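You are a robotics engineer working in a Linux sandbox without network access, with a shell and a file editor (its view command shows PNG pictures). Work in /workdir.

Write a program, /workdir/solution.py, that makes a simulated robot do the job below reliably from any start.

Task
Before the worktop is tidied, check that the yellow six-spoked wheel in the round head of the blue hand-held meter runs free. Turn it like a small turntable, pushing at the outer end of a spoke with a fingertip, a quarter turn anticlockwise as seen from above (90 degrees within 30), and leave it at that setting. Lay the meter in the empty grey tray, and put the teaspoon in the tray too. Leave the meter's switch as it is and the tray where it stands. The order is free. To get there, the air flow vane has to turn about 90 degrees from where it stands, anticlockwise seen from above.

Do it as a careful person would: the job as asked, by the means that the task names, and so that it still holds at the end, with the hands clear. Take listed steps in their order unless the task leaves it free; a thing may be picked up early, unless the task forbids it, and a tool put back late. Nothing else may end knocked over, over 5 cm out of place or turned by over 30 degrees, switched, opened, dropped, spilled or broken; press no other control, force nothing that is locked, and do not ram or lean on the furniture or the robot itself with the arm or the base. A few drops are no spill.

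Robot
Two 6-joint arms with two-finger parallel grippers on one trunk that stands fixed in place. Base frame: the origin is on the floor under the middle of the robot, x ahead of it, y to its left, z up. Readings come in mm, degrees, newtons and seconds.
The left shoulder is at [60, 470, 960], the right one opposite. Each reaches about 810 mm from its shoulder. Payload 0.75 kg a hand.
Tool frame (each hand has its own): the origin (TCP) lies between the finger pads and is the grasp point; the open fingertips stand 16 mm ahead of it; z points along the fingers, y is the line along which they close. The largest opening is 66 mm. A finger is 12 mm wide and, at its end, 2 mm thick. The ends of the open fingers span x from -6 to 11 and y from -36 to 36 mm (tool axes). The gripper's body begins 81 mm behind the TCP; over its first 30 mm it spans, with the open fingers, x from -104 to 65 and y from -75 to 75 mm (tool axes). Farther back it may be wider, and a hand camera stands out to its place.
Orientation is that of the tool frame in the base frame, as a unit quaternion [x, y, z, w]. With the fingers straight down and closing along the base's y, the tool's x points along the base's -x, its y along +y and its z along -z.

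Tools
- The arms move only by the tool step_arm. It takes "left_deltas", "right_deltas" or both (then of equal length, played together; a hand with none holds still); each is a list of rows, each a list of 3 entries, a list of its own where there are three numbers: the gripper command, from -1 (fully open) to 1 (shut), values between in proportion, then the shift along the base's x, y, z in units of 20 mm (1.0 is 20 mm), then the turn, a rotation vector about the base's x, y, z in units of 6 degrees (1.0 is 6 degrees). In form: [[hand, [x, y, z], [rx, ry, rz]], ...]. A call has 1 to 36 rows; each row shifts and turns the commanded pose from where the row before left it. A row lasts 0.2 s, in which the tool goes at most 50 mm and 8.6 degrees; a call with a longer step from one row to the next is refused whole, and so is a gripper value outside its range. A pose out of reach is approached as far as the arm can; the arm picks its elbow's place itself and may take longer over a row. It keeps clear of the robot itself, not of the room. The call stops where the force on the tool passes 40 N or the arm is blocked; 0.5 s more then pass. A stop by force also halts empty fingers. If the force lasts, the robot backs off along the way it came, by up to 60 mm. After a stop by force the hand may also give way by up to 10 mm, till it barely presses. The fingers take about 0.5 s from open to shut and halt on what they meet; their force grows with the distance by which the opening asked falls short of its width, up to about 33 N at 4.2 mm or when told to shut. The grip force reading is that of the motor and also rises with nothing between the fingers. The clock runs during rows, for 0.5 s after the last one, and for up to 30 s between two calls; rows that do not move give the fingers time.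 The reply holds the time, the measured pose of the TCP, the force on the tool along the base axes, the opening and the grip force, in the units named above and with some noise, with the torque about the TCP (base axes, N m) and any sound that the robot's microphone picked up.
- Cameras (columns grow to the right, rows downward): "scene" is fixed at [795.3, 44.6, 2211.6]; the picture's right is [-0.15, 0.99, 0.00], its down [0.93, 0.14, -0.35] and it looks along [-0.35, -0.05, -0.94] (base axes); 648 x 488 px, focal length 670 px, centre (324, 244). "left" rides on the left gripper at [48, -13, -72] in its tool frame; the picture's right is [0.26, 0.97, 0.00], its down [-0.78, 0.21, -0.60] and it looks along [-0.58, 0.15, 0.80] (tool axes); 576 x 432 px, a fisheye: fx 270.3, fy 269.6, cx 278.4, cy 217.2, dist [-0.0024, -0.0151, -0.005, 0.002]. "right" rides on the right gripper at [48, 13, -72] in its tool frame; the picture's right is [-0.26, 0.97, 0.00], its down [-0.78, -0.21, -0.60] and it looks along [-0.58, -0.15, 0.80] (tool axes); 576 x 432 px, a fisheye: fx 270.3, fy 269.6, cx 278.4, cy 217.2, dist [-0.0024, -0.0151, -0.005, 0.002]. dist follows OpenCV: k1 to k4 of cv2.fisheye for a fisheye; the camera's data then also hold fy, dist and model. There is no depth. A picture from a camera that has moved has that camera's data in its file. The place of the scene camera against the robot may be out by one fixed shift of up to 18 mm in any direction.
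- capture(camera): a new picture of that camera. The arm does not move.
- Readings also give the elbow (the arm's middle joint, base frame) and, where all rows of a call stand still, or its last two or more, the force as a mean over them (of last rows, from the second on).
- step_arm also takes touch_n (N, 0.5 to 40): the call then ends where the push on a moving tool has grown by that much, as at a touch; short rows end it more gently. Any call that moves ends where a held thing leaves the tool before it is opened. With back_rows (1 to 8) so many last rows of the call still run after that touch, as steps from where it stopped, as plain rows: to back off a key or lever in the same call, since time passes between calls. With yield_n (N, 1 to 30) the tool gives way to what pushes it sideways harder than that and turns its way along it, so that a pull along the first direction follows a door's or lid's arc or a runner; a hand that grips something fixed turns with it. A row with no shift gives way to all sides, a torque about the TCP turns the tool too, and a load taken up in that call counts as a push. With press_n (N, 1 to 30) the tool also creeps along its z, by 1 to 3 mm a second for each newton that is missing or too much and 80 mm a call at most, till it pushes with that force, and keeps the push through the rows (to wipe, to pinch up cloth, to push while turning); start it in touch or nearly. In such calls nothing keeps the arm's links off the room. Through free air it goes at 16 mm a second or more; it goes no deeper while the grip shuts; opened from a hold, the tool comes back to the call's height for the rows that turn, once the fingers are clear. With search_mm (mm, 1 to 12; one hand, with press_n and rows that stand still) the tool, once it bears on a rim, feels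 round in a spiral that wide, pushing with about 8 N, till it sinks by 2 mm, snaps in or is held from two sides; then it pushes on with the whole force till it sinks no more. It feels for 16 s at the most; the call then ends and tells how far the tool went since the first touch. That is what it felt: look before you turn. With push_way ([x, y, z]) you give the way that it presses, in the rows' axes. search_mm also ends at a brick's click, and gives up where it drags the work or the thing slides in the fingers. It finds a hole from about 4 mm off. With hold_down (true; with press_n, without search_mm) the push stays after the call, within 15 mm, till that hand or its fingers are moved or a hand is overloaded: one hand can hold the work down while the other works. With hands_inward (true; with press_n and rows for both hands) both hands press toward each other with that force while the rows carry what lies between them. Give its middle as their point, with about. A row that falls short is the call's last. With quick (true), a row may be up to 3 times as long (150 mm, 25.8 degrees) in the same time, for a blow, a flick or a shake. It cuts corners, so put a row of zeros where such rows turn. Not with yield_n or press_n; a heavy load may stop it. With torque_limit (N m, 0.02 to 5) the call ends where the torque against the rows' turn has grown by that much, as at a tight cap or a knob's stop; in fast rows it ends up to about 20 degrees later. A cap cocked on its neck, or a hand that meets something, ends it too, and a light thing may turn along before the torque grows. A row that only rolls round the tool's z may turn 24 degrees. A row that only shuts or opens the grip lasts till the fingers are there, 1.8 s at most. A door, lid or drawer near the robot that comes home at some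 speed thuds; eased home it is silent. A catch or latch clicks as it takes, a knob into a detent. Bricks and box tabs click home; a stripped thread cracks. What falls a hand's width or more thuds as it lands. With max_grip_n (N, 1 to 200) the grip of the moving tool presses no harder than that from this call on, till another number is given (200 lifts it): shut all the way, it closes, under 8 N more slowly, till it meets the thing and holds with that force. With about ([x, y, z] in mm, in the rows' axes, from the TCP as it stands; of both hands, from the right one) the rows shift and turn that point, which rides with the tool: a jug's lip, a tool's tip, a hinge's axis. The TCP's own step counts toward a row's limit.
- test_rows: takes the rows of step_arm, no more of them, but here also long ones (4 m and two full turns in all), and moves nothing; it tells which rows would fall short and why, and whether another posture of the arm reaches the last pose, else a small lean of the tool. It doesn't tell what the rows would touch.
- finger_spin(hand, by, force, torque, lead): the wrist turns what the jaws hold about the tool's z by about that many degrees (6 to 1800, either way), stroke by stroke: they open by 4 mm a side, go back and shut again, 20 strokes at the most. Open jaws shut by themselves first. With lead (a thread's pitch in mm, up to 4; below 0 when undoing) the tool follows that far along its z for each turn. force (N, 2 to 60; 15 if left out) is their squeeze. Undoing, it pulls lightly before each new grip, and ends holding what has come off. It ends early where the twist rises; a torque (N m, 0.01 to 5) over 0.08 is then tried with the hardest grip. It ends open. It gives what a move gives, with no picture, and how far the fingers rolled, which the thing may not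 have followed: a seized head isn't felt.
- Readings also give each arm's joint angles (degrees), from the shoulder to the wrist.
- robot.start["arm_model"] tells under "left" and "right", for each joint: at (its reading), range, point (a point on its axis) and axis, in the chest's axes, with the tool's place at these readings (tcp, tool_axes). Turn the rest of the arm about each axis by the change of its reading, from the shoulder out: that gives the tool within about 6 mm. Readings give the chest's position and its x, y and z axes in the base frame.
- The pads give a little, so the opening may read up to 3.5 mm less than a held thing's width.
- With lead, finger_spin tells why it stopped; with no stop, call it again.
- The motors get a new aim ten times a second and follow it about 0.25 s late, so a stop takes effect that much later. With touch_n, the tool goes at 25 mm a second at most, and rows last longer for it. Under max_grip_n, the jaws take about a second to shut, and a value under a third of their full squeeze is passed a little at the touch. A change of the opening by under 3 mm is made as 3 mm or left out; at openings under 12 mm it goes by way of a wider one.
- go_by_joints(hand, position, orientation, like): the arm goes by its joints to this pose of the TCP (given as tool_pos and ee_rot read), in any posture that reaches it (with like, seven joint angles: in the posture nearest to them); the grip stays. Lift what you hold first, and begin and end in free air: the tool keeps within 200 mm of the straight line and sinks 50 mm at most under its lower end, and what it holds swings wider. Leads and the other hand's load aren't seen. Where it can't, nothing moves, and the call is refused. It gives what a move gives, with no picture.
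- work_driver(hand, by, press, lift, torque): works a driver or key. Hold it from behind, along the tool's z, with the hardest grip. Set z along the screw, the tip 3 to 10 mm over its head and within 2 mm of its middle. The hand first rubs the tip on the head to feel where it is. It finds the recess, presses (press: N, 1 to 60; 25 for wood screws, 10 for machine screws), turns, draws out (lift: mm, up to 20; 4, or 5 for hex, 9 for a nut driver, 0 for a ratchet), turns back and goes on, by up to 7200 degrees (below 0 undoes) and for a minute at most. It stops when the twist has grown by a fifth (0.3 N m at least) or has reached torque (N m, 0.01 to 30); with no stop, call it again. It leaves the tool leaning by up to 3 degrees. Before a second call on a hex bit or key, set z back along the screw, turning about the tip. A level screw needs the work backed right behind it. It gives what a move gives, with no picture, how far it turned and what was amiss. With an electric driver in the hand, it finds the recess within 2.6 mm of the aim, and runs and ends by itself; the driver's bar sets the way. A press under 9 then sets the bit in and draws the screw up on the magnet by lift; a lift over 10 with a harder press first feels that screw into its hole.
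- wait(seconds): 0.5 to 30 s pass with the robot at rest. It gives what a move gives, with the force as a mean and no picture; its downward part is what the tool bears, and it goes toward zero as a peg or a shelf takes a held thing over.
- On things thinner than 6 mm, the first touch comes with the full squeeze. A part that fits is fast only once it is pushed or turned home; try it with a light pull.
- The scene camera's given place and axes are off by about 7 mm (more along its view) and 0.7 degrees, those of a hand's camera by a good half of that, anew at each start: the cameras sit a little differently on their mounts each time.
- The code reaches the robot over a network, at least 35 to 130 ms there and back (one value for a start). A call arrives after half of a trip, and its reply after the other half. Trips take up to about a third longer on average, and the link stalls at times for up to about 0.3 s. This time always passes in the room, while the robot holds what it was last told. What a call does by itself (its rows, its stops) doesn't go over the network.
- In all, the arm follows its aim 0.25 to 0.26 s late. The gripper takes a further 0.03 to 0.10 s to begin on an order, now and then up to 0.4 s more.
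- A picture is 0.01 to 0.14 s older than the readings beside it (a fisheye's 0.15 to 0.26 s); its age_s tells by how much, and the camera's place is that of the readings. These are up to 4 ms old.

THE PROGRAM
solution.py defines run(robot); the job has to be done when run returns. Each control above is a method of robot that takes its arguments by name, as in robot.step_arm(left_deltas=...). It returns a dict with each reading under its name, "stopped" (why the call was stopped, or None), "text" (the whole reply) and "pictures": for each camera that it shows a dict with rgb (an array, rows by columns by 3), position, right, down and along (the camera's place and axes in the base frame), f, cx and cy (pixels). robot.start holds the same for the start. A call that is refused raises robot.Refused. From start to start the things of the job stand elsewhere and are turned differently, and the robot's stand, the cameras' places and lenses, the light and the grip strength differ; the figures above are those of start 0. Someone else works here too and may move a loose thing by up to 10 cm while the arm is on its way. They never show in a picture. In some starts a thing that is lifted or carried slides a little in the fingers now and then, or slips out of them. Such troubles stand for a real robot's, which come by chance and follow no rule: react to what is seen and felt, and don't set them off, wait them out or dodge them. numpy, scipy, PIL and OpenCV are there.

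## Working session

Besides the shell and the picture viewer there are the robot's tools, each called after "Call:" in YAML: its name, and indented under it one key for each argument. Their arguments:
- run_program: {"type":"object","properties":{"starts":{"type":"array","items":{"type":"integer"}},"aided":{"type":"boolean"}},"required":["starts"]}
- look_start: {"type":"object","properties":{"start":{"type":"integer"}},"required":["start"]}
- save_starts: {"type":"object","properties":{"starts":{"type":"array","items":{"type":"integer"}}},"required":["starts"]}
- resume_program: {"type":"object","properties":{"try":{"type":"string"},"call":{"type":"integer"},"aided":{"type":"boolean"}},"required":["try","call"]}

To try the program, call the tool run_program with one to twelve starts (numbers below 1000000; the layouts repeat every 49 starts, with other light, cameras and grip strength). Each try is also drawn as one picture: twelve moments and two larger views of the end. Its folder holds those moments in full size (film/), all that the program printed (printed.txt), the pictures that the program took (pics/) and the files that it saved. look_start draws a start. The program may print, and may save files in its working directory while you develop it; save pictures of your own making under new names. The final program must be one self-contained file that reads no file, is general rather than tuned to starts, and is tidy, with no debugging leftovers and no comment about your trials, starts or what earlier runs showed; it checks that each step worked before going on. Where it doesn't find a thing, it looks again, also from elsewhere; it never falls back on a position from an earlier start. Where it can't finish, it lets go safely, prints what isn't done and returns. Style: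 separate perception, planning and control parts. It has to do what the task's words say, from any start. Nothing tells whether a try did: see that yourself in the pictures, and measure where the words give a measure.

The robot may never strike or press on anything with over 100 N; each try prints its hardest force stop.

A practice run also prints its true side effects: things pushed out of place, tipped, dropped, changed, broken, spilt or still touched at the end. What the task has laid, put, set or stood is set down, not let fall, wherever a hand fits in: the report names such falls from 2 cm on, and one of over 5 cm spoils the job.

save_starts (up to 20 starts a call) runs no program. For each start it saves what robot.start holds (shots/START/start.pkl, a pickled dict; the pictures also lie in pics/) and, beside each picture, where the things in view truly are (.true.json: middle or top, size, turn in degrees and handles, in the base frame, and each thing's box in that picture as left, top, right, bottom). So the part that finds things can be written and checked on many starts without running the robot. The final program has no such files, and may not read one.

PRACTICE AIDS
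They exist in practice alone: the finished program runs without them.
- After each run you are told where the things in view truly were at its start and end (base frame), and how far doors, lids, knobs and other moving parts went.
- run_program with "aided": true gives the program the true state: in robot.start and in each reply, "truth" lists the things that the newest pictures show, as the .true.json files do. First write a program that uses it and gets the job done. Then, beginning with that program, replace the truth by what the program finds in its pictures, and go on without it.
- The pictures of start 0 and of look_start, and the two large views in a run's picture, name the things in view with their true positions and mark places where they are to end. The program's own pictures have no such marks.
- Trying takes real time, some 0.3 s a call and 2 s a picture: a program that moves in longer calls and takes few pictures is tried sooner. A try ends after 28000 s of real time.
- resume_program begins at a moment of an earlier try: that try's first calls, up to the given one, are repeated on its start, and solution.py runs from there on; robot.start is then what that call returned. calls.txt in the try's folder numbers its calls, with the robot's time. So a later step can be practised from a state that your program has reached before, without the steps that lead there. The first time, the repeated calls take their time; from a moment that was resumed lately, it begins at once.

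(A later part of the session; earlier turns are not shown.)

```bash
cd /workdir && ls && wc -l src/*.py && cat src/h_job.py
```

```text
an1.py
an2.py
an3.py
an4.py
an5.py
build.py
cam.py
core.py
e1.py
e10.py
e2.py
e3.py
e4.py
e5.py
e6.py
e7.py
e8.py
e9.py
ed.py
ev.sh
explib.py
geo1.py
geo2.py
geo3.py
inject.py
jl.py
jp.py
kin.py
lp.py
mont.py
mv.py
old
p1.py
p2.py
p3.py
p4.py
p5.py
pics
q1.py
q2.py
runs
sc.py
shots
showlog.py
sm.sh
solution.py
src
start0
summ.py
t1.py
t2.py
t3.py
t4.py
tol.py
tr.sh
trace.py
v1.py
v2.py
v3.py
view
w1.py
w2.py
w3.py
w4.py
w5.py
w6.py
wh.sh
x1.py
x2.py
x3.py
x4.py
x5.py
x6.py
  177 src/a_head.py
  325 src/b_view.py
  109 src/c_meter.py
  124 src/d_world.py
  129 src/e_kin.py
  190 src/f_plan.py
  138 src/g_arm.py
  392 src/h_job.py
 1584 total


Held = namedtuple("Held", "shape hold origin")


class Job:
    """The steps of the job, each of which looks whether it worked."""

    ROUGH, CLOSE, TRACKED = (30, 6, 12), (6, 2, 3), (3, 1, 1)

    def __init__(self, robot):
        self.robot = robot
        self.arms = {side: Arm(robot, side) for side in ("left", "right")}
        self.kinematics = {side: arm.kinematics for side, arm in self.arms.items()}
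        self.world, self.wheel = World(), Wheel()
        self.scene_shift, self.meter_by_hand = np.zeros(3), None
        self.misses, self.failed_carries, self.stops_made = defaultdict(list), defaultdict(list), Counter()
        self.meter, self.stowed, self.held = METER, set(), None

    # ---- Looking ----

    def survey(self):
        """Park the hands, and find the things with the scene camera. What a hand's camera has seen
        lying in the tray is left as it is."""
        self.park()
        view, poses = View(self.robot.capture(camera="scene")["pictures"]["scene"]), self.world.poses
        view.camera = pose(self.scene_shift) @ view.camera
        settled = self.stowed and self.stowed | {TRAY}
        for shape in (shape for shape in (self.meter, SPOON, TRAY) if shape not in settled):
            around = poses.get(shape) if shape in (TRAY, TOPPLED) else None
            frame = search_for(shape, view, self.false_places(shape), around)
            if frame is not None:
                poses[shape] = self.align_scene(view, frame) if shape is METER else frame
        if TRAY not in poses:
            self.search_by_hand(TRAY)
        self.world.map_worktop(view)

    def align_scene(self, view, meter):
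        """Shift the scene camera so that it agrees with the hands' last sight of the meter."""
        by_hand, self.meter_by_hand = self.meter_by_hand, None
        if by_hand is None or distance(meter, by_hand) > 45:
            return meter
        shift = (by_hand - meter)[:3, 3] * [1, 1, 0]
        self.scene_shift += shift
        view.camera = pose(shift) @ view.camera
        return pose(shift) @ meter

    def false_places(self, shape):
        """Places where a thing seemed to be, but a close look has missed it more than once."""
        return [place for place in self.misses[shape] if (distance(np.array(self.misses[shape]), place) < 35).sum() > 1]

    def search_by_hand(self, shape):
        """Look for a thing in the tray, and from one place after another above the worktop."""
        def views():
            for arm in self.arms.values() if shape is not TRAY else ():
                yield self.inspect(TRAY, self.use(arm.side)), self.world.poses[TRAY]
            for point in grid((420, 560), (0, 220, -220, 440, -440), [WORKTOP_Z]):
                arm = self.nearest_arm(point)
                arm.move(arm.kinematics.lookout(point, LOOKOUT_HEIGHT + 50))
                yield arm.look(), None

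        for view, tray in views():
            frame = search_for(shape, self.without_meter(view, shape), self.false_places(shape), tray, tray)
            if frame is not None:
                self.world.poses[shape] = frame
                return
        raise Trouble("the %s is nowhere to be seen" % shape.name)

    def without_meter(self, view, shape):
        """The meter's edges could pass for the spoon, and are left out when that is sought."""
        if shape is SPOON and self.meter in self.stowed:
            view.hide_thing(self.meter, self.world.poses[self.meter])
        return view

    def observe(self, arm, view, shape, spread):
        """Measure a lying thing near where it is thought to be. Returns whether it is there."""
        tray = self.world.tray_under(shape)
        sighting = measure(shape, view, self.world.poses[shape], spread, tray)
        if sighting is None:
            return False
        frame, height = sighting.pose, WORKTOP_Z + (0 if tray is None else TRAY_FLOOR)
        if shape in (METER, TRAY) and tilt_of(frame) < 9 and abs(frame[2, 3] - height) < 18:
            frame = arm.level(view, frame, height)
        self.world.update(shape, frame)
        self.stowed.discard(shape)
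        if shape is not TRAY and self.world.in_tray(shape) and tilt_of(frame) < 9:
            self.stowed.add(shape)
        if shape is METER:
            self.meter_by_hand = frame
        if sighting.spoke is not None:
            self.wheel.note(sighting.spoke)
        return True

    def inspect(self, shape, arm=None):
        """Measure a thing from above with a hand's camera, also if it has been moved meanwhile."""
        if shape not in self.world.poses:
            self.search_by_hand(shape)
        expected = self.world.poses[shape]
        arm = arm or self.nearest_arm(expected[:3, 3])
        for height in (LOOKOUT_HEIGHT, LOOKOUT_HEIGHT - 25):
            arm.move(arm.kinematics.lookout(self.world.poses[shape][:3, 3], height))
            view = self.without_meter(arm.look(), shape)
            if self.observe(arm, view, shape, self.ROUGH):
                return view
            frame = search_for(shape, view, (), expected, self.world.tray_under(shape))
            self.world.poses[shape] = expected if frame is None else frame
        frame = self.world.poses.pop(shape)
        self.stowed -= set(GRIPS) if shape is TRAY else {shape}
        if shape is self.meter and self.find_fallen_meter(arm, view, flat_pose(*frame[:2, 3], yaw_of(frame))):
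            return view
        self.misses[shape].append(expected)
        raise Trouble("the %s is not where it seemed to be" % shape.name)

    def find_fallen_meter(self, arm, view, near):
        """Look whether the meter leans on something near a pose, or lies on its side there."""
        sightings = [measure(METER, view, guess, self.ROUGH) for guess in propped_up(METER, near)]
        best = max(filter(None, sightings), key=lambda sighting: sighting.share, default=None)
        frame = search_for(TOPPLED, view, (), near) if best is None else best.pose
        self.meter = TOPPLED if best is None and frame is not None else METER
        if frame is not None:
            self.world.poses[self.meter] = frame
        return frame is not None and self.observe(arm, view, self.meter, self.CLOSE)

    def check_tray(self, arm):
        """Look into the tray, and note what lies properly in it."""
        view = self.inspect(TRAY, arm)
        for shape in (self.meter, SPOON):
            self.stowed.discard(shape)
            if self.world.in_tray(shape) and self.observe(arm, view, shape, self.ROUGH):
                view.hide_thing(shape, self.world.poses[shape])

    # ---- Moving ----

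    def park(self):
        for arm in self.arms.values():
            arm.park()

    def use(self, side):
        """An arm to work with; the other is put out of its way."""
        for arm in self.arms.values():
            if arm.side != side:
                arm.park()
        return self.arms[side]

    def nearest_arm(self, point):
        return self.use(min(self.arms, key=lambda side: np.linalg.norm(self.kinematics[side].shoulder - point)))

    def approach(self, arm, shape, target, spread, tolerance, planned):
        """Go to the pose that target() gives for a thing's pose, and look and correct till it is met."""
        for _ in range(4):
            arm.move(target(self.world.poses[shape]), 120 if spread is self.ROUGH else 50)
            if not self.observe(arm, arm.look(), shape, spread):
                raise Trouble("the %s was lost from sight" % shape.name)
            frame = self.world.poses[shape]
            if distance(frame, planned) > 30 or abs(wrap(yaw_of(frame) - yaw_of(planned))) > 15:
                raise Trouble("the %s has been moved" % shape.name)
            miss = (arm.tool - arm.kinematics.within_reach(target(frame)))[:3, 3]
            if np.linalg.norm(miss * [1, 1, 0.4]) < tolerance:
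                return
        if np.linalg.norm(miss * [1, 1, 0.4]) > 2.5 * tolerance:
            raise Trouble("the hand does not get to its place over the %s" % shape.name)

    # ---- The wheel ----

    def read_wheel(self):
        self.inspect(METER)
        if self.wheel.first is None:
            raise Trouble("the wheel's spokes cannot be made out")

    def turn_wheel(self):
        self.inspect(METER)
        planned = self.world.poses[METER]
        stroke = plan_stroke(self.world, self.kinematics, self.wheel.spoke, self.wheel.lacking)
        arm = self.use(stroke.side)

        def above(height):
            return lambda meter: meter @ stroke.tool(stroke.start, height, min(arm.opening, PUSH_OPENING + 2))

        self.approach(arm, METER, above(80), self.ROUGH, 20, planned)
        arm.set_opening(PUSH_OPENING)
        self.approach(arm, METER, above(30), self.CLOSE, 4, planned)
        self.approach(arm, METER, above(14), self.TRACKED, 1.5, planned)
        self.approach(arm, METER, above(6), self.TRACKED, 1.5, planned)
        lacking = self.wheel.lacking
        self.push_round(arm, stroke)
        for height in (6, 20):
            arm.move(raised(arm.tool, height), 25)
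            self.track_wheel(arm, stroke.way * COASTING)
        arm.rise(FREE_HEIGHT)
        arm.set_opening(FULL_OPENING)
        self.inspect(METER, arm)
        if abs(self.wheel.lacking) > abs(lacking) - 8:
            raise Trouble("the wheel did not follow the fingertip")

    def track_wheel(self, arm, expected):
        """Look at the wheel, which is expected to have turned by this much. Returns whether it was seen."""
        sighting = measure(METER, arm.look(), self.world.poses[METER], self.TRACKED)
        if sighting is None or sighting.spoke is None:
            return False
        self.world.update(METER, sighting.pose)
        self.wheel.note(sighting.spoke, expected)
        return True

    def push_round(self, arm, stroke):
        """Set the fingertip between two spokes and take it round, looking after each short step."""
        way, angle, depth = stroke.way, stroke.start, 0.0
        unseen, turned = 0.0, self.wheel.turned
        while True:
            arm.move(self.world.poses[METER] @ stroke.tool(angle, depth, arm.opening), 25)
            if self.track_wheel(arm, way * (COASTING + unseen / 2)):
                unseen = 0.0
            slip = way * (angle - stroke.start - (self.wheel.turned - turned))
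            step = min(PUSH_STEP, way * self.wheel.lacking - unseen - 4, way * (stroke.end - angle) + 10)
            if step < 3 or unseen > 1.5 * PUSH_STEP or slip > 45:
                return
            tip = apply(inverse(self.world.poses[METER]) @ arm.tool, stroke.tip(arm.opening)) - HUB
            depth = max(-0.5 if stroke.pitch else -1.5, min(tip[2] - 1.2, 1.5))
            angle, unseen = angle + way * step, unseen + step

    # ---- Carrying ----

    def stow(self, shape):
        """Take a thing to the tray, or as far as one arm can bring it."""
        self.inspect(shape)
        if shape in self.stowed or shape not in self.world.poses:
            return
        if self.meter not in self.world.poses:
            raise Trouble("the meter might be in the way")
        goals = goal_places(self.world, self.kinematics, shape)
        carry = plan_carry(self.world, self.kinematics, shape, goals, self.failed_carries[shape], self.stops_made[shape])
        self.failed_carries[shape].append(carry)
        arm, to_tray = self.use(carry.side), self.world.over_tray(carry.place[:3, 3])
        from_tray = inverse(self.world.poses[TRAY])
        if to_tray:
            self.check_tray(arm)
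        self.pick(arm, shape, carry.hold)
        if to_tray:
            place = self.carry_to_tray(arm, from_tray @ carry.place, (from_tray @ goals[0], goals[1]))
        else:
            place = carry.place
            self.carry_to(arm, place)
        self.set_down(arm, place)
        self.failed_carries[shape].clear()
        if to_tray:
            self.check_tray(arm)
        else:
            self.stops_made[shape] += 1
            self.inspect(shape, arm)

    def pick(self, arm, shape, hold):
        grip, planned = GRIPS[shape], self.world.poses[shape]

        def above(height):
            return lambda thing: pose(height * thing[:3, 2]) @ arm.kinematics.leaned(thing @ hold, grip.take.lean)

        def drawn_back(thing):
            return arm.kinematics.tipped(above(34)(thing) @ pose([0, 0, -55]))

        self.approach(arm, shape, drawn_back, self.ROUGH, 15, planned)
        arm.set_opening(grip.take.opening)
        self.approach(arm, shape, above(42 if shape is TOPPLED else 34), self.CLOSE, 2 if shape is METER else 3, planned)
        thing = self.world.poses[shape]
        if shape is SPOON:
            self.touch_down(arm, above(0)(thing))
        elif arm.lower(above(-1)(thing)) and distance(arm.tool, thing @ hold) > 7:
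            raise Trouble("the fingers met something on their way round the meter")
        arm.set_opening(0, 6)
        self.held = Held(shape, hold, self.world.poses.pop(shape))
        self.stowed.discard(shape)
        self.check_hold(arm)

    def check_hold(self, arm):
        """Make sure that the thing is in the hand, and see how it sits there. Returns the picture."""
        shape, hold, _ = self.held
        view = arm.look()
        if not GRIPS[shape].held[0] < arm.opening < GRIPS[shape].held[1]:
            raise Trouble("the %s is not in the fingers" % shape.name)
        if shape is METER:
            guess = arm.tool @ inverse(hold)
            sighting = measure(shape, view, guess, (4, 4, 3)) or measure(shape, view, guess, (12, 12, 4))
            if sighting is not None:
                self.held = self.held._replace(hold=inverse(sighting.pose) @ arm.tool)
                if sighting.spoke is not None:
                    self.wheel.note(sighting.spoke)
        view.hide_thing(shape, arm.tool @ inverse(self.held.hold))
        return view

    def carry_to(self, arm, place):
        """Lift the held thing and bring it above a place."""
        shape, hold, _ = self.held
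        thing = arm.tool @ inverse(hold)
        start, end = (flat_pose(*frame[:2, 3], yaw_of(frame), WORKTOP_Z + CARRY_HEIGHT) for frame in (thing, place))
        path = carry_path(self.world, arm.kinematics, shape, hold, start, end)
        if thing[2, 3] < start[2, 3] - 10 or path[0, 2, 3] > arm.tool[2, 3] + 10:
            lift = raised(start @ hold, max(path[0, 2, 3] - (start @ hold)[2, 3], 0))
            arm.move(arm.kinematics.tipped(arm.kinematics.leaned(lift, GRIPS[shape].release.lean)), 60)
            self.check_hold(arm)
            path = carry_path(self.world, arm.kinematics, shape, self.held.hold, start, end)
        for piece in np.array_split(path, 1 + len(path) // 8):  # The arm sags as it reaches out.
            arm.follow(piece)

    def carry_to_tray(self, arm, place, goals):
        """Bring the held thing above a place in the tray, given in the tray's frame like the other
        goals. Returns the place for it that the last look shows best."""
        shape = self.held.shape
        for attempt in range(4):
            self.carry_to(arm, self.world.poses[TRAY] @ place)
            self.observe(arm, self.check_hold(arm), TRAY, self.CLOSE)
            tray = self.world.poses[TRAY]
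            goal = best_goal(self.world, arm.kinematics, shape, self.held.hold, (tray @ goals[0], goals[1]), tray @ place)
            place = inverse(tray) @ goal
            miss = (arm.tool - goal @ self.held.hold)[:2, 3]
            askew = wrap(yaw_of(arm.tool @ inverse(self.held.hold)) - yaw_of(goal))
            if np.hypot(*miss) < 4 + 2 * attempt and abs(askew) < 4 + attempt:
                break
        return goal

    def touch_down(self, arm, target):
        """Lower the hand till it touches, which it should do near a pose."""
        if not (arm.lower(raised(target, 14)) or arm.lower(raised(target, -24), 5.5)):
            raise Trouble("the hand found no surface")
        if arm.tool[2, 3] > target[2, 3] + 14:
            raise Trouble("the hand met something too soon")

    def set_down(self, arm, place):
        shape, hold, _ = self.held
        release = GRIPS[shape].release
        self.touch_down(arm, arm.kinematics.leaned(place @ hold, release.lean))
        if shape is SPOON:
            arm.move(raised(arm.tool, 4), 20)  # Fingertips that open on the tray's floor drag it along.
        arm.set_opening(release.opening, 5)
        self.held, self.world.poses[shape] = None, place
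        arm.move(arm.kinematics.tipped(raised(arm.tool, CARRY_HEIGHT)), 50)
        arm.rise(FREE_HEIGHT)
        arm.set_opening(FULL_OPENING)

    def let_go(self):
        """After trouble: lay down what a hand still holds, note where it has lost a thing, and take
        the hands up."""
        for arm in self.arms.values():
            if self.held is not None and arm.grip == 1 and arm.opening > GRIPS[self.held.shape].held[0]:
                try:
                    self.carry_to(arm, self.held.origin)
                    self.set_down(arm, self.held.origin)
                except Trouble:
                    arm.lower(raised(arm.tool, WORKTOP_Z - arm.tool[2, 3]))
                    arm.set_opening(arm.opening + 10)
            elif self.held is not None and arm.grip == 1:
                thing = arm.tool @ inverse(self.held.hold)
                self.world.poses[self.held.shape] = flat_pose(*thing[:2, 3], yaw_of(thing))
            arm.rise(FREE_HEIGHT)
        self.held = None

    # ---- The whole job ----

    def steps_left(self):
        """What is still to do, as {what is not done: the step that does it}."""
        steps = {}
        if self.wheel.first is None:
            steps["the wheel is not looked at"] = self.read_wheel
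        elif abs(self.wheel.lacking) > WHEEL_TOLERANCE - (5 if self.world.in_tray(METER) else 13):
            steps["the wheel is not at a quarter turn"] = self.turn_wheel
        for shape in (self.meter, SPOON):
            if shape not in self.stowed:
                steps["the %s is not in the tray" % shape.name] = partial(self.stow, shape)
        return steps


def run(robot):
    job, failures = Job(robot), Counter()
    for _ in range(MOST_ROUNDS):
        task = "the things are not found"
        try:
            job.let_go()
            job.survey()
            steps = job.steps_left()
            task = next((name for name in steps if failures[name] < MOST_FAILURES), None)
            if task is None:
                break
            steps[task]()
        except (Trouble, robot.Refused) as trouble:
            print("Trouble: %s." % trouble)
            failures[task] += 1
            if failures["the things are not found"] >= MOST_FAILURES:
                break
    try:
        job.let_go()
        job.park()
    except (Trouble, robot.Refused) as trouble:
        print("The hands are not clear: %s." % trouble)
    for name in job.steps_left():
        print("Not done: %s." % name)
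```

```bash
cd /workdir && cat src/a_head.py src/d_world.py
```

```text
"""Turn the air flow meter's wheel a quarter turn, then lay the meter and the teaspoon in the tray.

Lengths are in mm and angles in degrees. A pose is a 4 x 4 matrix, or a stack of them. The frame of
a thing has its origin under the thing's middle on the surface it lies on, x along its length, z up.
"""
import copy
import itertools
from collections import Counter, defaultdict, namedtuple
from functools import cached_property, partial, reduce

import cv2
import numpy as np
from scipy import ndimage
from scipy.spatial.transform import Rotation

# ======================================================================================
# Shapes and sizes
# ======================================================================================

WORKTOP_Z = 915.0
WORK_X, WORK_Y = (200.0, 760.0), (-680.0, 680.0)
WHEEL_TURN, WHEEL_TOLERANCE = 90.0, 30.0

# A thing is made of boxes (x from, x to, y from, y to, top). The meter's x points to its round
# head, the spoon's to its bowl.
Shape = namedtuple("Shape", "name boxes")
BODY, HEAD, SWITCH = (-89, 33, -27, 27, 28), (33, 89, -28, 28, 19.6), (-72, -46, -9, 9, 52)
METER = Shape("meter", (BODY, HEAD, SWITCH))
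TOPPLED = Shape("toppled meter", ((-89, 89, -28, 28, 56),))
SPOON = Shape("teaspoon", ((-70, 25, -4.5, 4.5, 14), (25, 70, -14.5, 14.5, 12)))
TRAY = Shape("tray", ((-110, 110, 75, 80, 40), (-110, 110, -80, -75, 40),
                      (105, 110, -80, 80, 40), (-110, -105, -80, 80, 40)))
TRAY_OUTSIDE, TRAY_INSIDE, TRAY_TOP, TRAY_FLOOR = np.array([110.0, 80.0]), np.array([105.0, 75.0]), 40.0, 3.0
LEAST_LIKENESS = {METER: 0.33, TOPPLED: 0.5, SPOON: 0.35, TRAY: 0.3}

DISPLAY_X, DISPLAY_HALF_WIDTH = (-13.6, 12.6), 21.5
HUB = np.array([61.0, 0.0, 10.6])
RING_INNER, RING_OUTER, RING_TOP = 23.7, 27.8, 19.6
SPOKE_LENGTH, SPOKE_HALF_WIDTH, SPOKE_PITCH = 20.1, 3.65, 60.0
BOWL, BOWL_HALF = np.array([47.5, 0.0, 8.0]), np.array([22.5, 14.5, 0.0])

# Hand, in the tool frame. A finger is a wedge that ends in a thin edge along x.
FULL_OPENING = 66.0
TIP_Z, TIP_X, TIP_INSET = 16.0, (-0.7, 8.7), 0.6
CAMERA_MOUNT = {
    "left": ([48.2, -12.9, -71.6], [0.256, 0.9667, 0.0], [-0.577, 0.153, 0.8023]),
    "right": ([48.3, 12.9, -71.8], [-0.256, 0.9667, 0.0], [-0.577, -0.153, 0.8023]),
}

# How a thing is held: where along it and with the fingertips how high, the opening and the greatest
# sideways lean for taking it and for letting go, and the openings that mean it is in the hand.
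Grip = namedtuple("Grip", "along tip_height take release held")
Handling = namedtuple("Handling", "opening lean")
GRIPS = {METER: Grip((-8, -22, 6), 7.0, Handling(FULL_OPENING, 7.0), Handling(63.0, 14.0), (48.0, 60.0)),
         TOPPLED: Grip((0,), 20.0, Handling(FULL_OPENING, 7.0), Handling(48.0, 14.0), (20.0, 40.0)),
         SPOON: Grip((-15, -30), 0.0, Handling(30.0, 10.0), Handling(20.0, 26.0), (0.5, 12.0))}
PUSH_OPENING, PUSH_RADIUS, PUSH_STEP = 22.0, 16.0, 12.0
COASTING = 9.0  # The wheel runs on after a push, so it is more often ahead of the fingertip than behind.
CARRY_HEIGHT, CARRY_MARGIN = TRAY_TOP + 14.0, 20.0
CLUTTER_HEIGHT, CLUTTER_MARGIN = 60.0, 28.0

# Near full stretch, the joints' friction reads as a large force that stops the arm.
LEAST_SLACK, GOOD_SLACK = 20.0, 38.0
MOST_BEND, HOVER_TIP = 122.0, 9.0
FIRM_TOUCH = 20.0
FREE_HEIGHT, LOOKOUT_HEIGHT = 100.0, 150.0
PARK = np.array([250.0, 560.0, 1130.0])
MOST_ROUNDS, MOST_FAILURES = 30, 7


class Trouble(Exception):
    """A step did not work."""


# ======================================================================================
# Geometry
# ======================================================================================

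def pose(position=(0, 0, 0), rotation=np.eye(3)):
    position = np.asarray(position, float)
    result = np.zeros(np.broadcast_shapes(position.shape[:-1], rotation.shape[:-2]) + (4, 4))
    result[..., :3, :3], result[..., :3, 3], result[..., 3, 3] = rotation, position, 1
    return result


def turn(vector):
    """Rotation matrix of a rotation vector."""
    return Rotation.from_rotvec(np.radians(vector)).as_matrix()


def turn_between(start, end):
    """Rotation vector that takes one pose's axes to another's."""
    return np.degrees(Rotation.from_matrix(end[:3, :3] @ start[:3, :3].T).as_rotvec())


def flat_pose(x, y, yaw, z=WORKTOP_Z):
    return pose(np.stack(np.broadcast_arrays(x, y, z), -1), turn(np.multiply.outer(yaw, [0, 0, 1])))


def yaw_of(frame):
    return np.degrees(np.arctan2(frame[..., 1, 0], frame[..., 0, 0]))


def tilt_of(frame):
    return np.degrees(np.arccos(np.clip(frame[..., 2, 2], -1, 1)))


def apply(frame, points):
    """Points of a frame in the frame outside it; a stack of frames gives a stack of point sets."""
    points = np.asarray(points, float)
    shift = frame[..., None, :3, 3] if frame.ndim > 2 and points.ndim > 1 else frame[..., :3, 3]
    return points @ np.swapaxes(frame[..., :3, :3], -1, -2) + shift


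def inverse(frame):
    return np.linalg.inv(frame)


def raised(frame, height):
    return pose([0, 0, height]) @ frame


def nudged(frame, change, about=(0, 0, 0)):
    """The pose shifted by change[:3] and turned by change[3:6] about a point, all in its own axes."""
    rotation = turn(change[..., 3:6])
    return frame @ pose(change[..., :3] + np.asarray(about) - rotation @ about, rotation)


def distance(first, second):
    return np.linalg.norm(first[..., :3, 3] - second[..., :3, 3], axis=-1)


def heading(angle):
    angle = np.radians(angle)
    return np.stack([np.cos(angle), np.sin(angle), np.zeros_like(angle)], -1)


def wrap(angle, period=360.0):
    return (angle + period / 2) % period - period / 2


def unit(vectors):
    return vectors / np.maximum(np.linalg.norm(vectors, axis=-1, keepdims=True), 1e-9)


def ramp(values, zero, one):
    return np.clip((values - zero) / (one - zero), 0, 1)


def grid(*axes):
    return np.array(list(itertools.product(*axes)), float)


def border(x0, x1, y0, y1, heights, spacing):
    """Points round a rectangle, at each of the heights."""
    xs, ys = (np.linspace(low, high, int(np.ceil((high - low) / spacing)) + 1) for low, high in ((x0, x1), (y0, y1)))
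    return np.r_[grid(xs, (y0, y1), heights), grid((x0, x1), ys, heights)]


def footprint(shape):
    return np.concatenate([border(*box[:4], [0], 14) for box in shape.boxes])


def propped_up(shape, frame):
    """Poses near a level one for a thing that has an end or a side on something."""
    tilted = nudged(frame, grid([0], [0], [0], (0, 24, -24), (0, 17, -17), [0])[1:])
    return pose(np.outer(WORKTOP_Z - apply(tilted, footprint(shape))[..., 2].min(1), (0, 0, 1))) @ tilted


def finger_corners(height, opening, sign):
    """Corners of a finger's cross-section at a height above its tip, those on its back first."""
    pad = opening / 2 - TIP_INSET
    xs = TIP_X[0] - 0.36 * height, TIP_X[1] + 0.22 * height + 0.5 * max(height - 45, 0)
    ys = pad + 1.5 + 0.35 * min(height, 50), pad + 0.05 * height
    return np.array([[x, sign * y, TIP_Z - height] for y in ys for x in xs])




Sighting = namedtuple("Sighting", "pose spoke share")


def pattern_of(shape, view, near, tray=None):
    if shape is SPOON:
        return spoon_pattern(view, near, tray)
    return toppled_pattern(view) if shape is TOPPLED else meter_pattern(view)


def search_for(shape, view, avoid=(), around=None, tray=None):
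    """Look for a thing all over the worktop, or round a pose, which may be in a tray.
    Returns its pose, or None."""
    spacing = 10 if shape is TRAY else 5
    spots = grid(np.arange(*WORK_X, spacing), np.arange(*WORK_Y, spacing), [WORKTOP_Z])
    if around is not None:
        spots = spots[np.linalg.norm(spots - around[:3, 3], axis=1) < 170]
    if not len(spots):
        return None
    nearest = spots[view.scale(spots).argmax()]
    pattern = tray_pattern(view, around) if shape is TRAY else pattern_of(shape, view, nearest, tray)
    frame, likeness = pattern.search(spots, avoid)
    return flat_pose(*frame[:2, 3], yaw_of(frame)) if likeness > LEAST_LIKENESS[shape] else None


def measure(shape, view, guess, spread, tray=None):
    """A thing's pose in a hand camera's picture near a guess and, for the meter, the angle of a
    spoke. spread is how far off the guess may be in shift, tilt and yaw. None if it is not there."""
    shift, tilt, yaw = spread
    if shape in (SPOON, TOPPLED):
        frame, likeness = pattern_of(shape, view, guess[:3, 3], tray).refine(guess, [shift, shift, 0, 0, 0, yaw])
        return Sighting(frame, None, likeness) if likeness > 0.7 * LEAST_LIKENESS[shape] else None
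    rough = shift > 8
    if rough:
        pattern = meter_pattern(view, 0.5) if shape is METER else tray_pattern(view, guess)
        guess, _ = pattern.refine(guess, [shift, shift, 12, tilt, tilt, yaw])
        spread = (4, 3, 2)
    if shape is TRAY:
        fit = TrayFit(view, guess)
        return Sighting(fit.pose, None, fit.share) if fit.seen or (fit.sides_seen and not rough) else None
    fit = MeterFit(view, guess, spread)
    if not (fit.wheel_seen or fit.body_seen):
        return None
    return Sighting(fit.pose, fit.wheel if fit.wheel_seen else None, fit.share)


class Wheel:
    """How far the wheel has turned. Its spokes are alike, so it is followed in small steps."""

    def __init__(self):
        self.first, self.turned = None, 0.0

    def note(self, spoke, expected=0.0):
        if self.first is None:
            self.first = spoke
        self.turned += expected + wrap(spoke - self.spoke - expected, SPOKE_PITCH)

    @property
    def spoke(self):
        return self.first + self.turned

    @property
    def lacking(self):
        return WHEEL_TURN - self.turned


class World:
    """Where the things are, and what else stands on the worktop."""

    CELL, CORNER, CELLS = 5.0, np.array([100.0, -800.0]), (170, 320)

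    def __init__(self):
        self.poses = {}
        self.room = self.footing = np.zeros(self.CELLS)

    def update(self, shape, frame):
        """Note a thing's pose. What lies in the tray keeps its place in it."""
        if shape is TRAY:
            change = frame @ inverse(self.poses[TRAY])
            self.poses.update({other: change @ self.poses[other] for other in GRIPS if self.in_tray(other)})
        self.poses[shape] = frame

    def map_worktop(self, view):
        """Measure for each cell how far off other things are (room), and bare wood ends (footing)."""
        cells = np.insert(self.CORNER + self.CELL * np.indices(self.CELLS).transpose(1, 2, 0), 2, WORKTOP_Z, 2)
        in_picture = view.sees(cells)
        for shape, frame in self.poses.items():
            view.hide_thing(shape, frame)
        covered = ndimage.binary_dilation(in_picture & ~view.sees(cells), iterations=2)
        wooden = in_picture & (view.at(view.woodiness, cells) > 0.5)
        bare = wooden & (view.at(view.shade, cells) > 0.6)
        wide = ndimage.binary_opening(bare, iterations=2)
        patches, _ = ndimage.label(wide | covered)
        largest = wide & (patches == 1 + np.bincount(patches[wide], minlength=2)[1:].argmax())
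        worktop = np.zeros(self.CELLS, np.uint8)
        if largest.any():
            cv2.fillConvexPoly(worktop, cv2.convexHull(cv2.findNonZero(largest.astype(np.uint8))), 1)
        worktop = ndimage.binary_erosion(worktop, iterations=2)
        self.room = self.CELL * ndimage.distance_transform_edt(~ndimage.binary_opening(worktop & ~wooden & ~covered))
        self.footing = self.CELL * ndimage.distance_transform_edt(worktop & ~ndimage.binary_opening(~bare & ~covered))

    def at(self, layer, points):
        cells = np.clip((points[..., :2] - self.CORNER) / self.CELL + 0.5, 0, np.array(self.CELLS) - 1).astype(int)
        return layer[cells[..., 0], cells[..., 1]]

    def obstacles(self, without):
        return [(box, frame) for shape, frame in self.poses.items() if shape is not without for box in shape.boxes]

    def clutter_gap(self, points):
        """How far points are beside the unknown things, and how far above them."""
        return np.maximum(self.at(self.room, points) - CLUTTER_MARGIN, 0), points[..., 2] - WORKTOP_Z - CLUTTER_HEIGHT

    def over_tray(self, points):
        return (np.abs(apply(inverse(self.poses[TRAY]), points)[..., :2]) < TRAY_OUTSIDE).all(-1)

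    def tray_under(self, shape):
        """The tray's pose if a thing's middle is over it, else None."""
        return self.poses[TRAY] if shape is not TRAY and self.over_tray(self.poses[shape][:3, 3]) else None

    def in_tray(self, shape):
        """Whether a thing is within the tray's rim. Only the meter's ends are measured well enough to count."""
        points = footprint(shape) * (1 if shape is METER else 0.7)
        return {shape, TRAY} <= set(self.poses) and self.over_tray(apply(self.poses[shape], points)).all()
```

```bash
cd /workdir && cat src/f_plan.py src/g_arm.py
```

```text
def finger_points(opening, signs=(1, -1)):
    return np.concatenate([finger_corners(height, opening, sign) for height in range(0, 61, 10) for sign in signs])


def hand_points():
    return np.r_[border(-104, 65, -75, 75, [-81], 25), border(35, 65, -35, 35, [-59], 18)]


def gaps(points, obstacles):
    """For each box, how far the points are beside it and how far above it."""
    for (x0, x1, y0, y1, top), frame in obstacles:
        x, y, z = np.moveaxis(apply(inverse(frame), points), -1, 0)
        yield np.hypot(x - np.clip(x, x0, x1), y - np.clip(y, y0, y1)), z - top


def clearance(found_gaps):
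    """The least distance within each set of points."""
    return reduce(np.minimum, (np.hypot(beside, np.maximum(above, 0)).min(-1) for beside, above in found_gaps), np.inf)


def ease(world, kinematics, tools, hovers, fingers, obstacles):
    """How well an arm can come down to these tool poses from the ones above them, from 0 to 1."""
    slack = np.minimum(kinematics.slack(tools), kinematics.slack(hovers))
    scores = np.sqrt(ramp(slack, LEAST_SLACK, GOOD_SLACK) * ramp(np.abs(kinematics.roll(tools)), 160, 145)
                     * ramp(kinematics.bend(hovers), MOST_BEND, MOST_BEND - 4))
    possible = scores > 0
    hand, fingers = apply(tools[possible], hand_points()), apply(tools[possible], fingers)
    scores[possible] *= (ramp(clearance(gaps(fingers, obstacles)), 0, 9) * ramp(clearance(gaps(hand, obstacles)), 2, 13)
                         * (0.3 + 0.7 * ramp(clearance([world.clutter_gap(hand)]), 0, 12)))
    return scores


class Stroke(namedtuple("Stroke", "side finger pitch start end")):
    """A push round the wheel between two angles of the meter's frame. One finger goes inside the
    ring with its pad outward, leaning so that a corner of its tip drops between two spokes."""

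    @property
    def way(self):
        return np.sign(self.end - self.start)

    def tip(self, opening):
        return np.array([np.interp(self.pitch, (-1, 1), TIP_X), -self.finger * (opening / 2 - TIP_INSET), TIP_Z])

    def tool(self, angle, height, opening=PUSH_OPENING):
        """The tool's pose in the meter's frame, with the tip at a height above the spokes."""
        axes = hand_down(angle + 90 * self.finger, self.pitch)
        return pose(HUB + PUSH_RADIUS * heading(angle) + [0, 0, height] - axes @ self.tip(opening), axes)


def plan_stroke(world, kinematics, spoke, wanted):
    """The best stroke for turning the wheel by about this much, given the angle of a spoke."""
    meter, way = world.poses[METER], np.sign(wanted)
    obstacles = world.obstacles(METER) + [(BODY, meter), (SWITCH, meter)]
    leans = {22: 1.0, 15: 0.8, 0: 0.4, -15: 0.2, -25: 0.2}
    sweeps = np.linspace(0, wanted + 8 * way, 12)
    best = (0, None)
    for side, finger, lean, gap in itertools.product(kinematics, (-1, 1), leans, range(6)):
        start = wrap(spoke + SPOKE_PITCH * (gap + 0.5) + 5 * way * np.sign(lean))
        stroke = Stroke(side, finger, finger * way * lean, start, start)
        tools = meter @ stroke.tool(start + sweeps, 0)
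        scores = ease(world, kinematics[side], tools, raised(tools, 30), finger_points(PUSH_OPENING, [finger]), obstacles)
        scores = leans[lean] * np.minimum.accumulate(scores) * np.linspace(0, 1, len(sweeps)) ** 1.5
        scores[np.abs(sweeps) < 20] = 0
        if scores.max() > best[0]:
            best = scores.max(), stroke._replace(end=start + sweeps[scores.argmax()])
    if best[1] is None:
        raise Trouble("no fingertip can get at the wheel")
    return best[1]


def grasps(shape):
    """Tool poses in a thing's frame for holding it, and how good a hold each gives."""
    grip = GRIPS[shape]
    along, flip, pitch = grid(grip.along, (0, 180), (0, 12, -12, 20, -20, 27, -27, 34)).T
    axes = hand_down(flip, pitch)
    tips = apply(pose(rotation=axes), finger_corners(0, 0, 1))
    tools = pose(np.c_[along - tips[..., 0].mean(1), 0 * along, grip.tip_height - tips[..., 2].min(1)], axes)
    above_it = clearance(gaps(apply(tools, hand_points()), [(box, np.eye(4)) for box in shape.boxes]))
    return tools, ramp(above_it, 3, 12) * (1 - (pitch / 90) ** 2) * (1 - np.abs(along - grip.along[0]) / 150)


def tray_places(world, shape):
    """Poses for a thing on the tray's floor, and how good each is."""
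    xs = (0, 20, -20) if shape is SPOON else (0, 4, -4)
    x, y, flip, yaw = grid(xs, np.arange(-54, 55, 6), (0, 180), (0, 8, -8, 16, -16, 24, -24)).T
    places = world.poses[TRAY] @ flat_pose(x, y, flip + yaw, TRAY_FLOOR)
    outline = apply(places, footprint(shape))
    merit = (world.over_tray(outline).all(1) * ramp(clearance(gaps(outline, world.obstacles(shape))), 4, 14)
             * (1 - np.abs(yaw) / 200) * (1 - np.abs(x) / 200))
    return places[merit > 0], merit[merit > 0]


def worktop_places(world, shape):
    """Free poses for a thing on the worktop, and how good each is."""
    places = flat_pose(*grid(np.arange(280, 600, 25), np.arange(-400, 401, 25), np.arange(0, 360, 20)).T)
    outline = apply(places, footprint(shape))
    merit = (~world.over_tray(outline).any(1) * ramp(clearance(gaps(outline, world.obstacles(shape))), 12, 25)
             * ramp(world.at(world.room, outline).min(1), 35, 55) * ramp(world.at(world.footing, outline).min(1), 0, 15))
    return places[merit > 0], merit[merit > 0]


def ease_of_holding(world, kinematics, shape, tools, handling):
    """ease() for taking or letting go of a thing with the tool at these poses; leaning counts against it."""
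    leaned = kinematics.leaned(tools, handling.lean)
    hovers = kinematics.tipped(raised(leaned, CARRY_HEIGHT))
    return (ease(world, kinematics, leaned, hovers, finger_points(handling.opening), world.obstacles(shape))
            * (1 - 0.4 * np.abs(leaned[..., 2, 1]) / np.sin(np.radians(handling.lean))))


def room_for_spoon(world, kinematics, meter_places):
    """How well the spoon can go into the tray beside the meter at each of these places."""
    tray_only = copy.copy(world)
    tray_only.poses = {TRAY: world.poses[TRAY]}
    (places, merit), (holds, hold_merit) = tray_places(tray_only, SPOON), grasps(SPOON)
    release, rooms = GRIPS[SPOON].release, []
    for arm in kinematics.values():
        scores = merit[:, None] * hold_merit * ease_of_holding(tray_only, arm, SPOON, places[:, None] @ holds, release)
        best, usable = scores.max(1), scores.any(1)
        tools = arm.leaned(places @ holds[scores.argmax(1)], release.lean)
        points = np.concatenate([apply(places, footprint(SPOON)), apply(tools, finger_points(release.opening))], 1)
        if SPOON in world.poses and arm.slack(world.poses[SPOON] @ holds).max() < GOOD_SLACK:
            best *= 0.4
        rooms.append([(best[usable] * ramp(clearance(gaps(points[usable], [(box, place) for box in METER.boxes])), 3, 13))
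                      .max(initial=0) for place in meter_places])
    return np.max(rooms, 0)


def goal_places(world, kinematics, shape):
    places, merit = tray_places(world, shape)
    if shape is not SPOON and not world.in_tray(SPOON):
        merit = merit * (0.01 + room_for_spoon(world, kinematics, places))
    return places, merit


Carry = namedtuple("Carry", "score side hold place")


def plan_carry(world, kinematics, shape, goals, failed=(), stops_made=0):
    """The best way to take a thing to one of the goals, or else to a place on the worktop from
    which a second carry gets it there. The holds of failed carries count for less."""
    holds, hold_merit = grasps(shape)
    grip = GRIPS[shape]

    def eases(places, handling, merit=np.ones(1)):
        return np.array([merit[:, None] * ease_of_holding(world, arm, shape, places[:, None] @ holds, handling)
                         for arm in kinematics.values()])

    def best(scores, places):
        side, place, hold = np.unravel_index(scores.argmax(), scores.shape)
        return Carry(scores.max(), list(kinematics)[side], holds[hold], places[place])

    if not len(goals[0]):
        raise Trouble("there is no room for the %s" % shape.name)
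    pick = eases(world.poses[shape][None], grip.take) * hold_merit
    for carry in failed:
        pick[list(kinematics).index(carry.side), :, np.isclose(holds, carry.hold)[:, :3, :3].all((1, 2))] *= 0.6
    put = eases(goals[0], grip.release, goals[1])
    carry = best(pick * put, goals[0])
    if carry.score < min(0.15 * 0.2 ** stops_made, 0.5 * (put * hold_merit).max()):
        stops, merit = worktop_places(world, shape)
        if len(stops):
            between = eases(stops, grip.take, merit)
            onward = (between * hold_merit * put.max(1, keepdims=True)).max((0, 2))
            carry = max(carry, best(0.5 * pick * between * onward[:, None], stops), key=lambda option: option.score)
    if carry.score <= 0:
        raise Trouble("no arm can take the %s there" % shape.name)
    return carry


def best_goal(world, kinematics, shape, hold, goals, near):
    """The best of the goals near a pose for a thing that is held in this way."""
    places, merit = goals
    away = distance(places, near) + np.abs(wrap(yaw_of(places) - yaw_of(near)))
    scores = merit * np.exp(-away / 120) * ease_of_holding(world, kinematics, shape, places @ hold, GRIPS[shape].release)
    if scores.max() <= 0:
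        raise Trouble("the %s cannot be laid down as it is held" % shape.name)
    return places[scores.argmax()]


def carry_path(world, kinematics, shape, hold, start, end):
    """Tool poses that take a held thing from one pose to another, just clear of what lies between."""
    tools = kinematics.path(start @ hold, end @ hold, 22)
    tools = kinematics.tipped(kinematics.leaned(tools, GRIPS[shape].release.lean))
    points = apply(tools, np.r_[apply(inverse(hold), footprint(shape)), hand_points()])
    lifts = np.max([np.where(beside < 15, CARRY_MARGIN - above, 0).max(1)
                    for beside, above in [*gaps(points, world.obstacles(shape)), world.clutter_gap(points)]], 0)
    lifts = ndimage.maximum_filter1d(np.maximum(lifts, 0), 3)
    return pose(np.outer(lifts, (0, 0, 1))) @ tools


# ======================================================================================
# Control
# ======================================================================================

class Arm:
    """One arm with its hand and camera.

    Friction lets each joint rest anywhere within a dead band round its command. The arm keeps
    track of where in that band each joint is (lag, from -1 to 1), and commands each move with the
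    band taken up.
    """

    STILL = 0.07
    ROW_SHIFT, ROW_TURN, ROW_TIME, MAX_ROWS = 20.0, 6.0, 0.2, 36

    def __init__(self, robot, side):
        self.robot, self.side = robot, side
        self.kinematics = Kinematics(robot.start, side)
        self.mount, self.mount_share = nominal_mount(side), 0.0
        self.lag, self.grip = np.zeros(6), -1.0
        self.read(robot.start)

    @property
    def tool(self):
        return self.kinematics.as_true(self.reading)

    def read(self, reply):
        name = self.side + "_"
        self.reading = pose(reply[name + "tool_pos"], Rotation.from_quat(reply[name + "ee_rot"]).as_matrix())
        rough = np.array(reply[name + "joint angles"])[self.kinematics.moving]
        self.joints = self.kinematics.solve(self.reading, rough)
        self.opening, self.force = reply[name + "finger_gap"], reply[name + "contact_force"]

    def play(self, commands, rests):
        """Send the steps between these joint commands as rows, and then some rows of rest."""
        poses, rows = [self.kinematics.forward(joints)[0] for joints in commands], []
        for before, after in zip(poses, poses[1:]):
            shift, rotation = after[:3, 3] - before[:3, 3], turn_between(before, after)
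            count = int(max(np.linalg.norm(shift) / 48, np.linalg.norm(rotation) / 8.4)) + 1
            rows += [[self.grip, list(shift / count / self.ROW_SHIFT), list(rotation / count / self.ROW_TURN)]] * count
        rows += [[self.grip, [0, 0, 0], [0, 0, 0]]] * rests
        for first in range(0, len(rows), self.MAX_ROWS):
            reply = self.robot.step_arm(**{self.side + "_deltas": rows[first:first + self.MAX_ROWS]})
            self.read(reply)
            if reply["stopped"]:
                self.lag = np.zeros(6)
                raise Trouble(reply["stopped"])

    def joints_for(self, tool, near):
        kinematics = self.kinematics
        return np.clip(kinematics.solve(kinematics.as_read(kinematics.within_reach(tool)), near), *kinematics.limits.T)

    def dead_band(self, tool):
        """Half the width of each joint's dead band, which depends on how far out the arm is."""
        reach = np.hypot(*self.kinematics.wrist(tool)[:2])
        shoulder, elbow = np.interp(reach, (200, 520), (0.7, 1.44)), np.interp(reach, (280, 490), (0.42, 0.15))
        return np.array([0.14, shoulder, elbow, 0.15, 0.18, 0.12])

    def follow(self, tools):
        """Move through these tool poses, one to a row. Errors grow along the way, so the end of a
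        long way outward is taken from new readings."""
        if len(tools) > 7 and self.kinematics.slack(tools[-1]) < 2 * GOOD_SLACK:
            self.pass_through(tools[:-3])
            tools = tools[-3:]
        self.pass_through(tools)

    def pass_through(self, tools):
        joints = goal = origin = self.joints
        band = self.dead_band(self.tool)
        commands, lag = [joints + self.lag * band], 0.7 * self.lag
        for tool in tools:
            goal, band = self.joints_for(tool, goal), self.dead_band(tool)
            moving = np.abs(goal - joints) > self.STILL
            taken_up = np.where(moving, np.sign(goal - joints), lag)
            origin, lag = np.where(taken_up != lag, joints, origin), taken_up
            if len(commands) == 1:
                commands.append(joints + lag * band)
            joints = np.where(moving, goal, joints)
            commands.append(joints + lag * band)
        self.play(commands, 1)
        under_way = (np.abs(lag) == 1) & ((self.joints - origin) * lag > 0.2)
        self.lag = np.where(under_way, lag, np.clip((commands[-1] - self.joints) / band, -1, 1))

    def move(self, target, speed=150.0):
        """Move the tool to a pose on a straight line."""
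        self.follow(self.kinematics.path(self.tool, target, speed * self.ROW_TIME))

    def lower(self, target, firmness=11.0):
        """Go down to a pose in short steps. Returns whether the hand stalled on something, that is, fell
        behind by more than firmness; the force readings hold too much friction to tell a light touch."""
        pressed = 0.0
        while self.tool[2, 3] > target[2, 3] + 2.5:
            waypoint = self.kinematics.path(self.tool, target, np.clip(distance(self.tool, target) / 5, 6, 10))[0]
            self.move(waypoint, 30)
            pressed = max(pressed + self.tool[2, 3] - waypoint[2, 3] - 1, 0)
            if pressed > firmness or (pressed > 2 and self.force[2] > FIRM_TOUCH):
                self.play([self.joints, self.joints_for(raised(self.tool, pressed - 1), self.joints)], 1)
                return True
        return False

    def rise(self, height):
        """Go straight up till the TCP is at least this high above the worktop."""
        lacking = WORKTOP_Z + height - self.tool[2, 3]
        if lacking > 3:
            self.move(raised(self.tool, lacking), 70)

    def park(self):
        sign = np.sign(self.kinematics.shoulder[1])
        target = pose(PARK * [1, sign, 1], hand_down(180 + 25 * sign))
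        if distance(self.tool, target) > 40:
            self.rise(FREE_HEIGHT)
            self.grip = -1.0
            self.move(target, 200)

    def set_opening(self, opening, rests=4):
        self.grip = float(np.clip(1 - 2 * opening / FULL_OPENING, -1, 1))
        self.play([], rests)

    def look(self):
        picture = self.robot.capture(camera=self.side)["pictures"][self.side]
        if self.opening > FULL_OPENING - 1 and self.mount_share < 0.97:
            mount, share = measure_mount(picture, self.side)
            if share > max(self.mount_share, 0.6):
                self.mount, self.mount_share = mount, share
        view = View(picture, self.tool @ self.mount)
        view.hide_fingers(self.tool, self.opening)
        return view

    def level(self, view, seen, height):
        """Correct the readings, and the view, by a thing that lies level at a known height.
        Returns its corrected pose."""
        in_hand = inverse(self.tool) @ seen
        self.kinematics.skew = turn(np.degrees(np.cross(seen[:3, 2], (0, 0, 1)))) @ self.kinematics.skew
        self.kinematics.sag[2] += height - (self.tool @ in_hand)[2, 3]
        view.camera = self.tool @ self.mount
        return self.tool @ in_hand
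```

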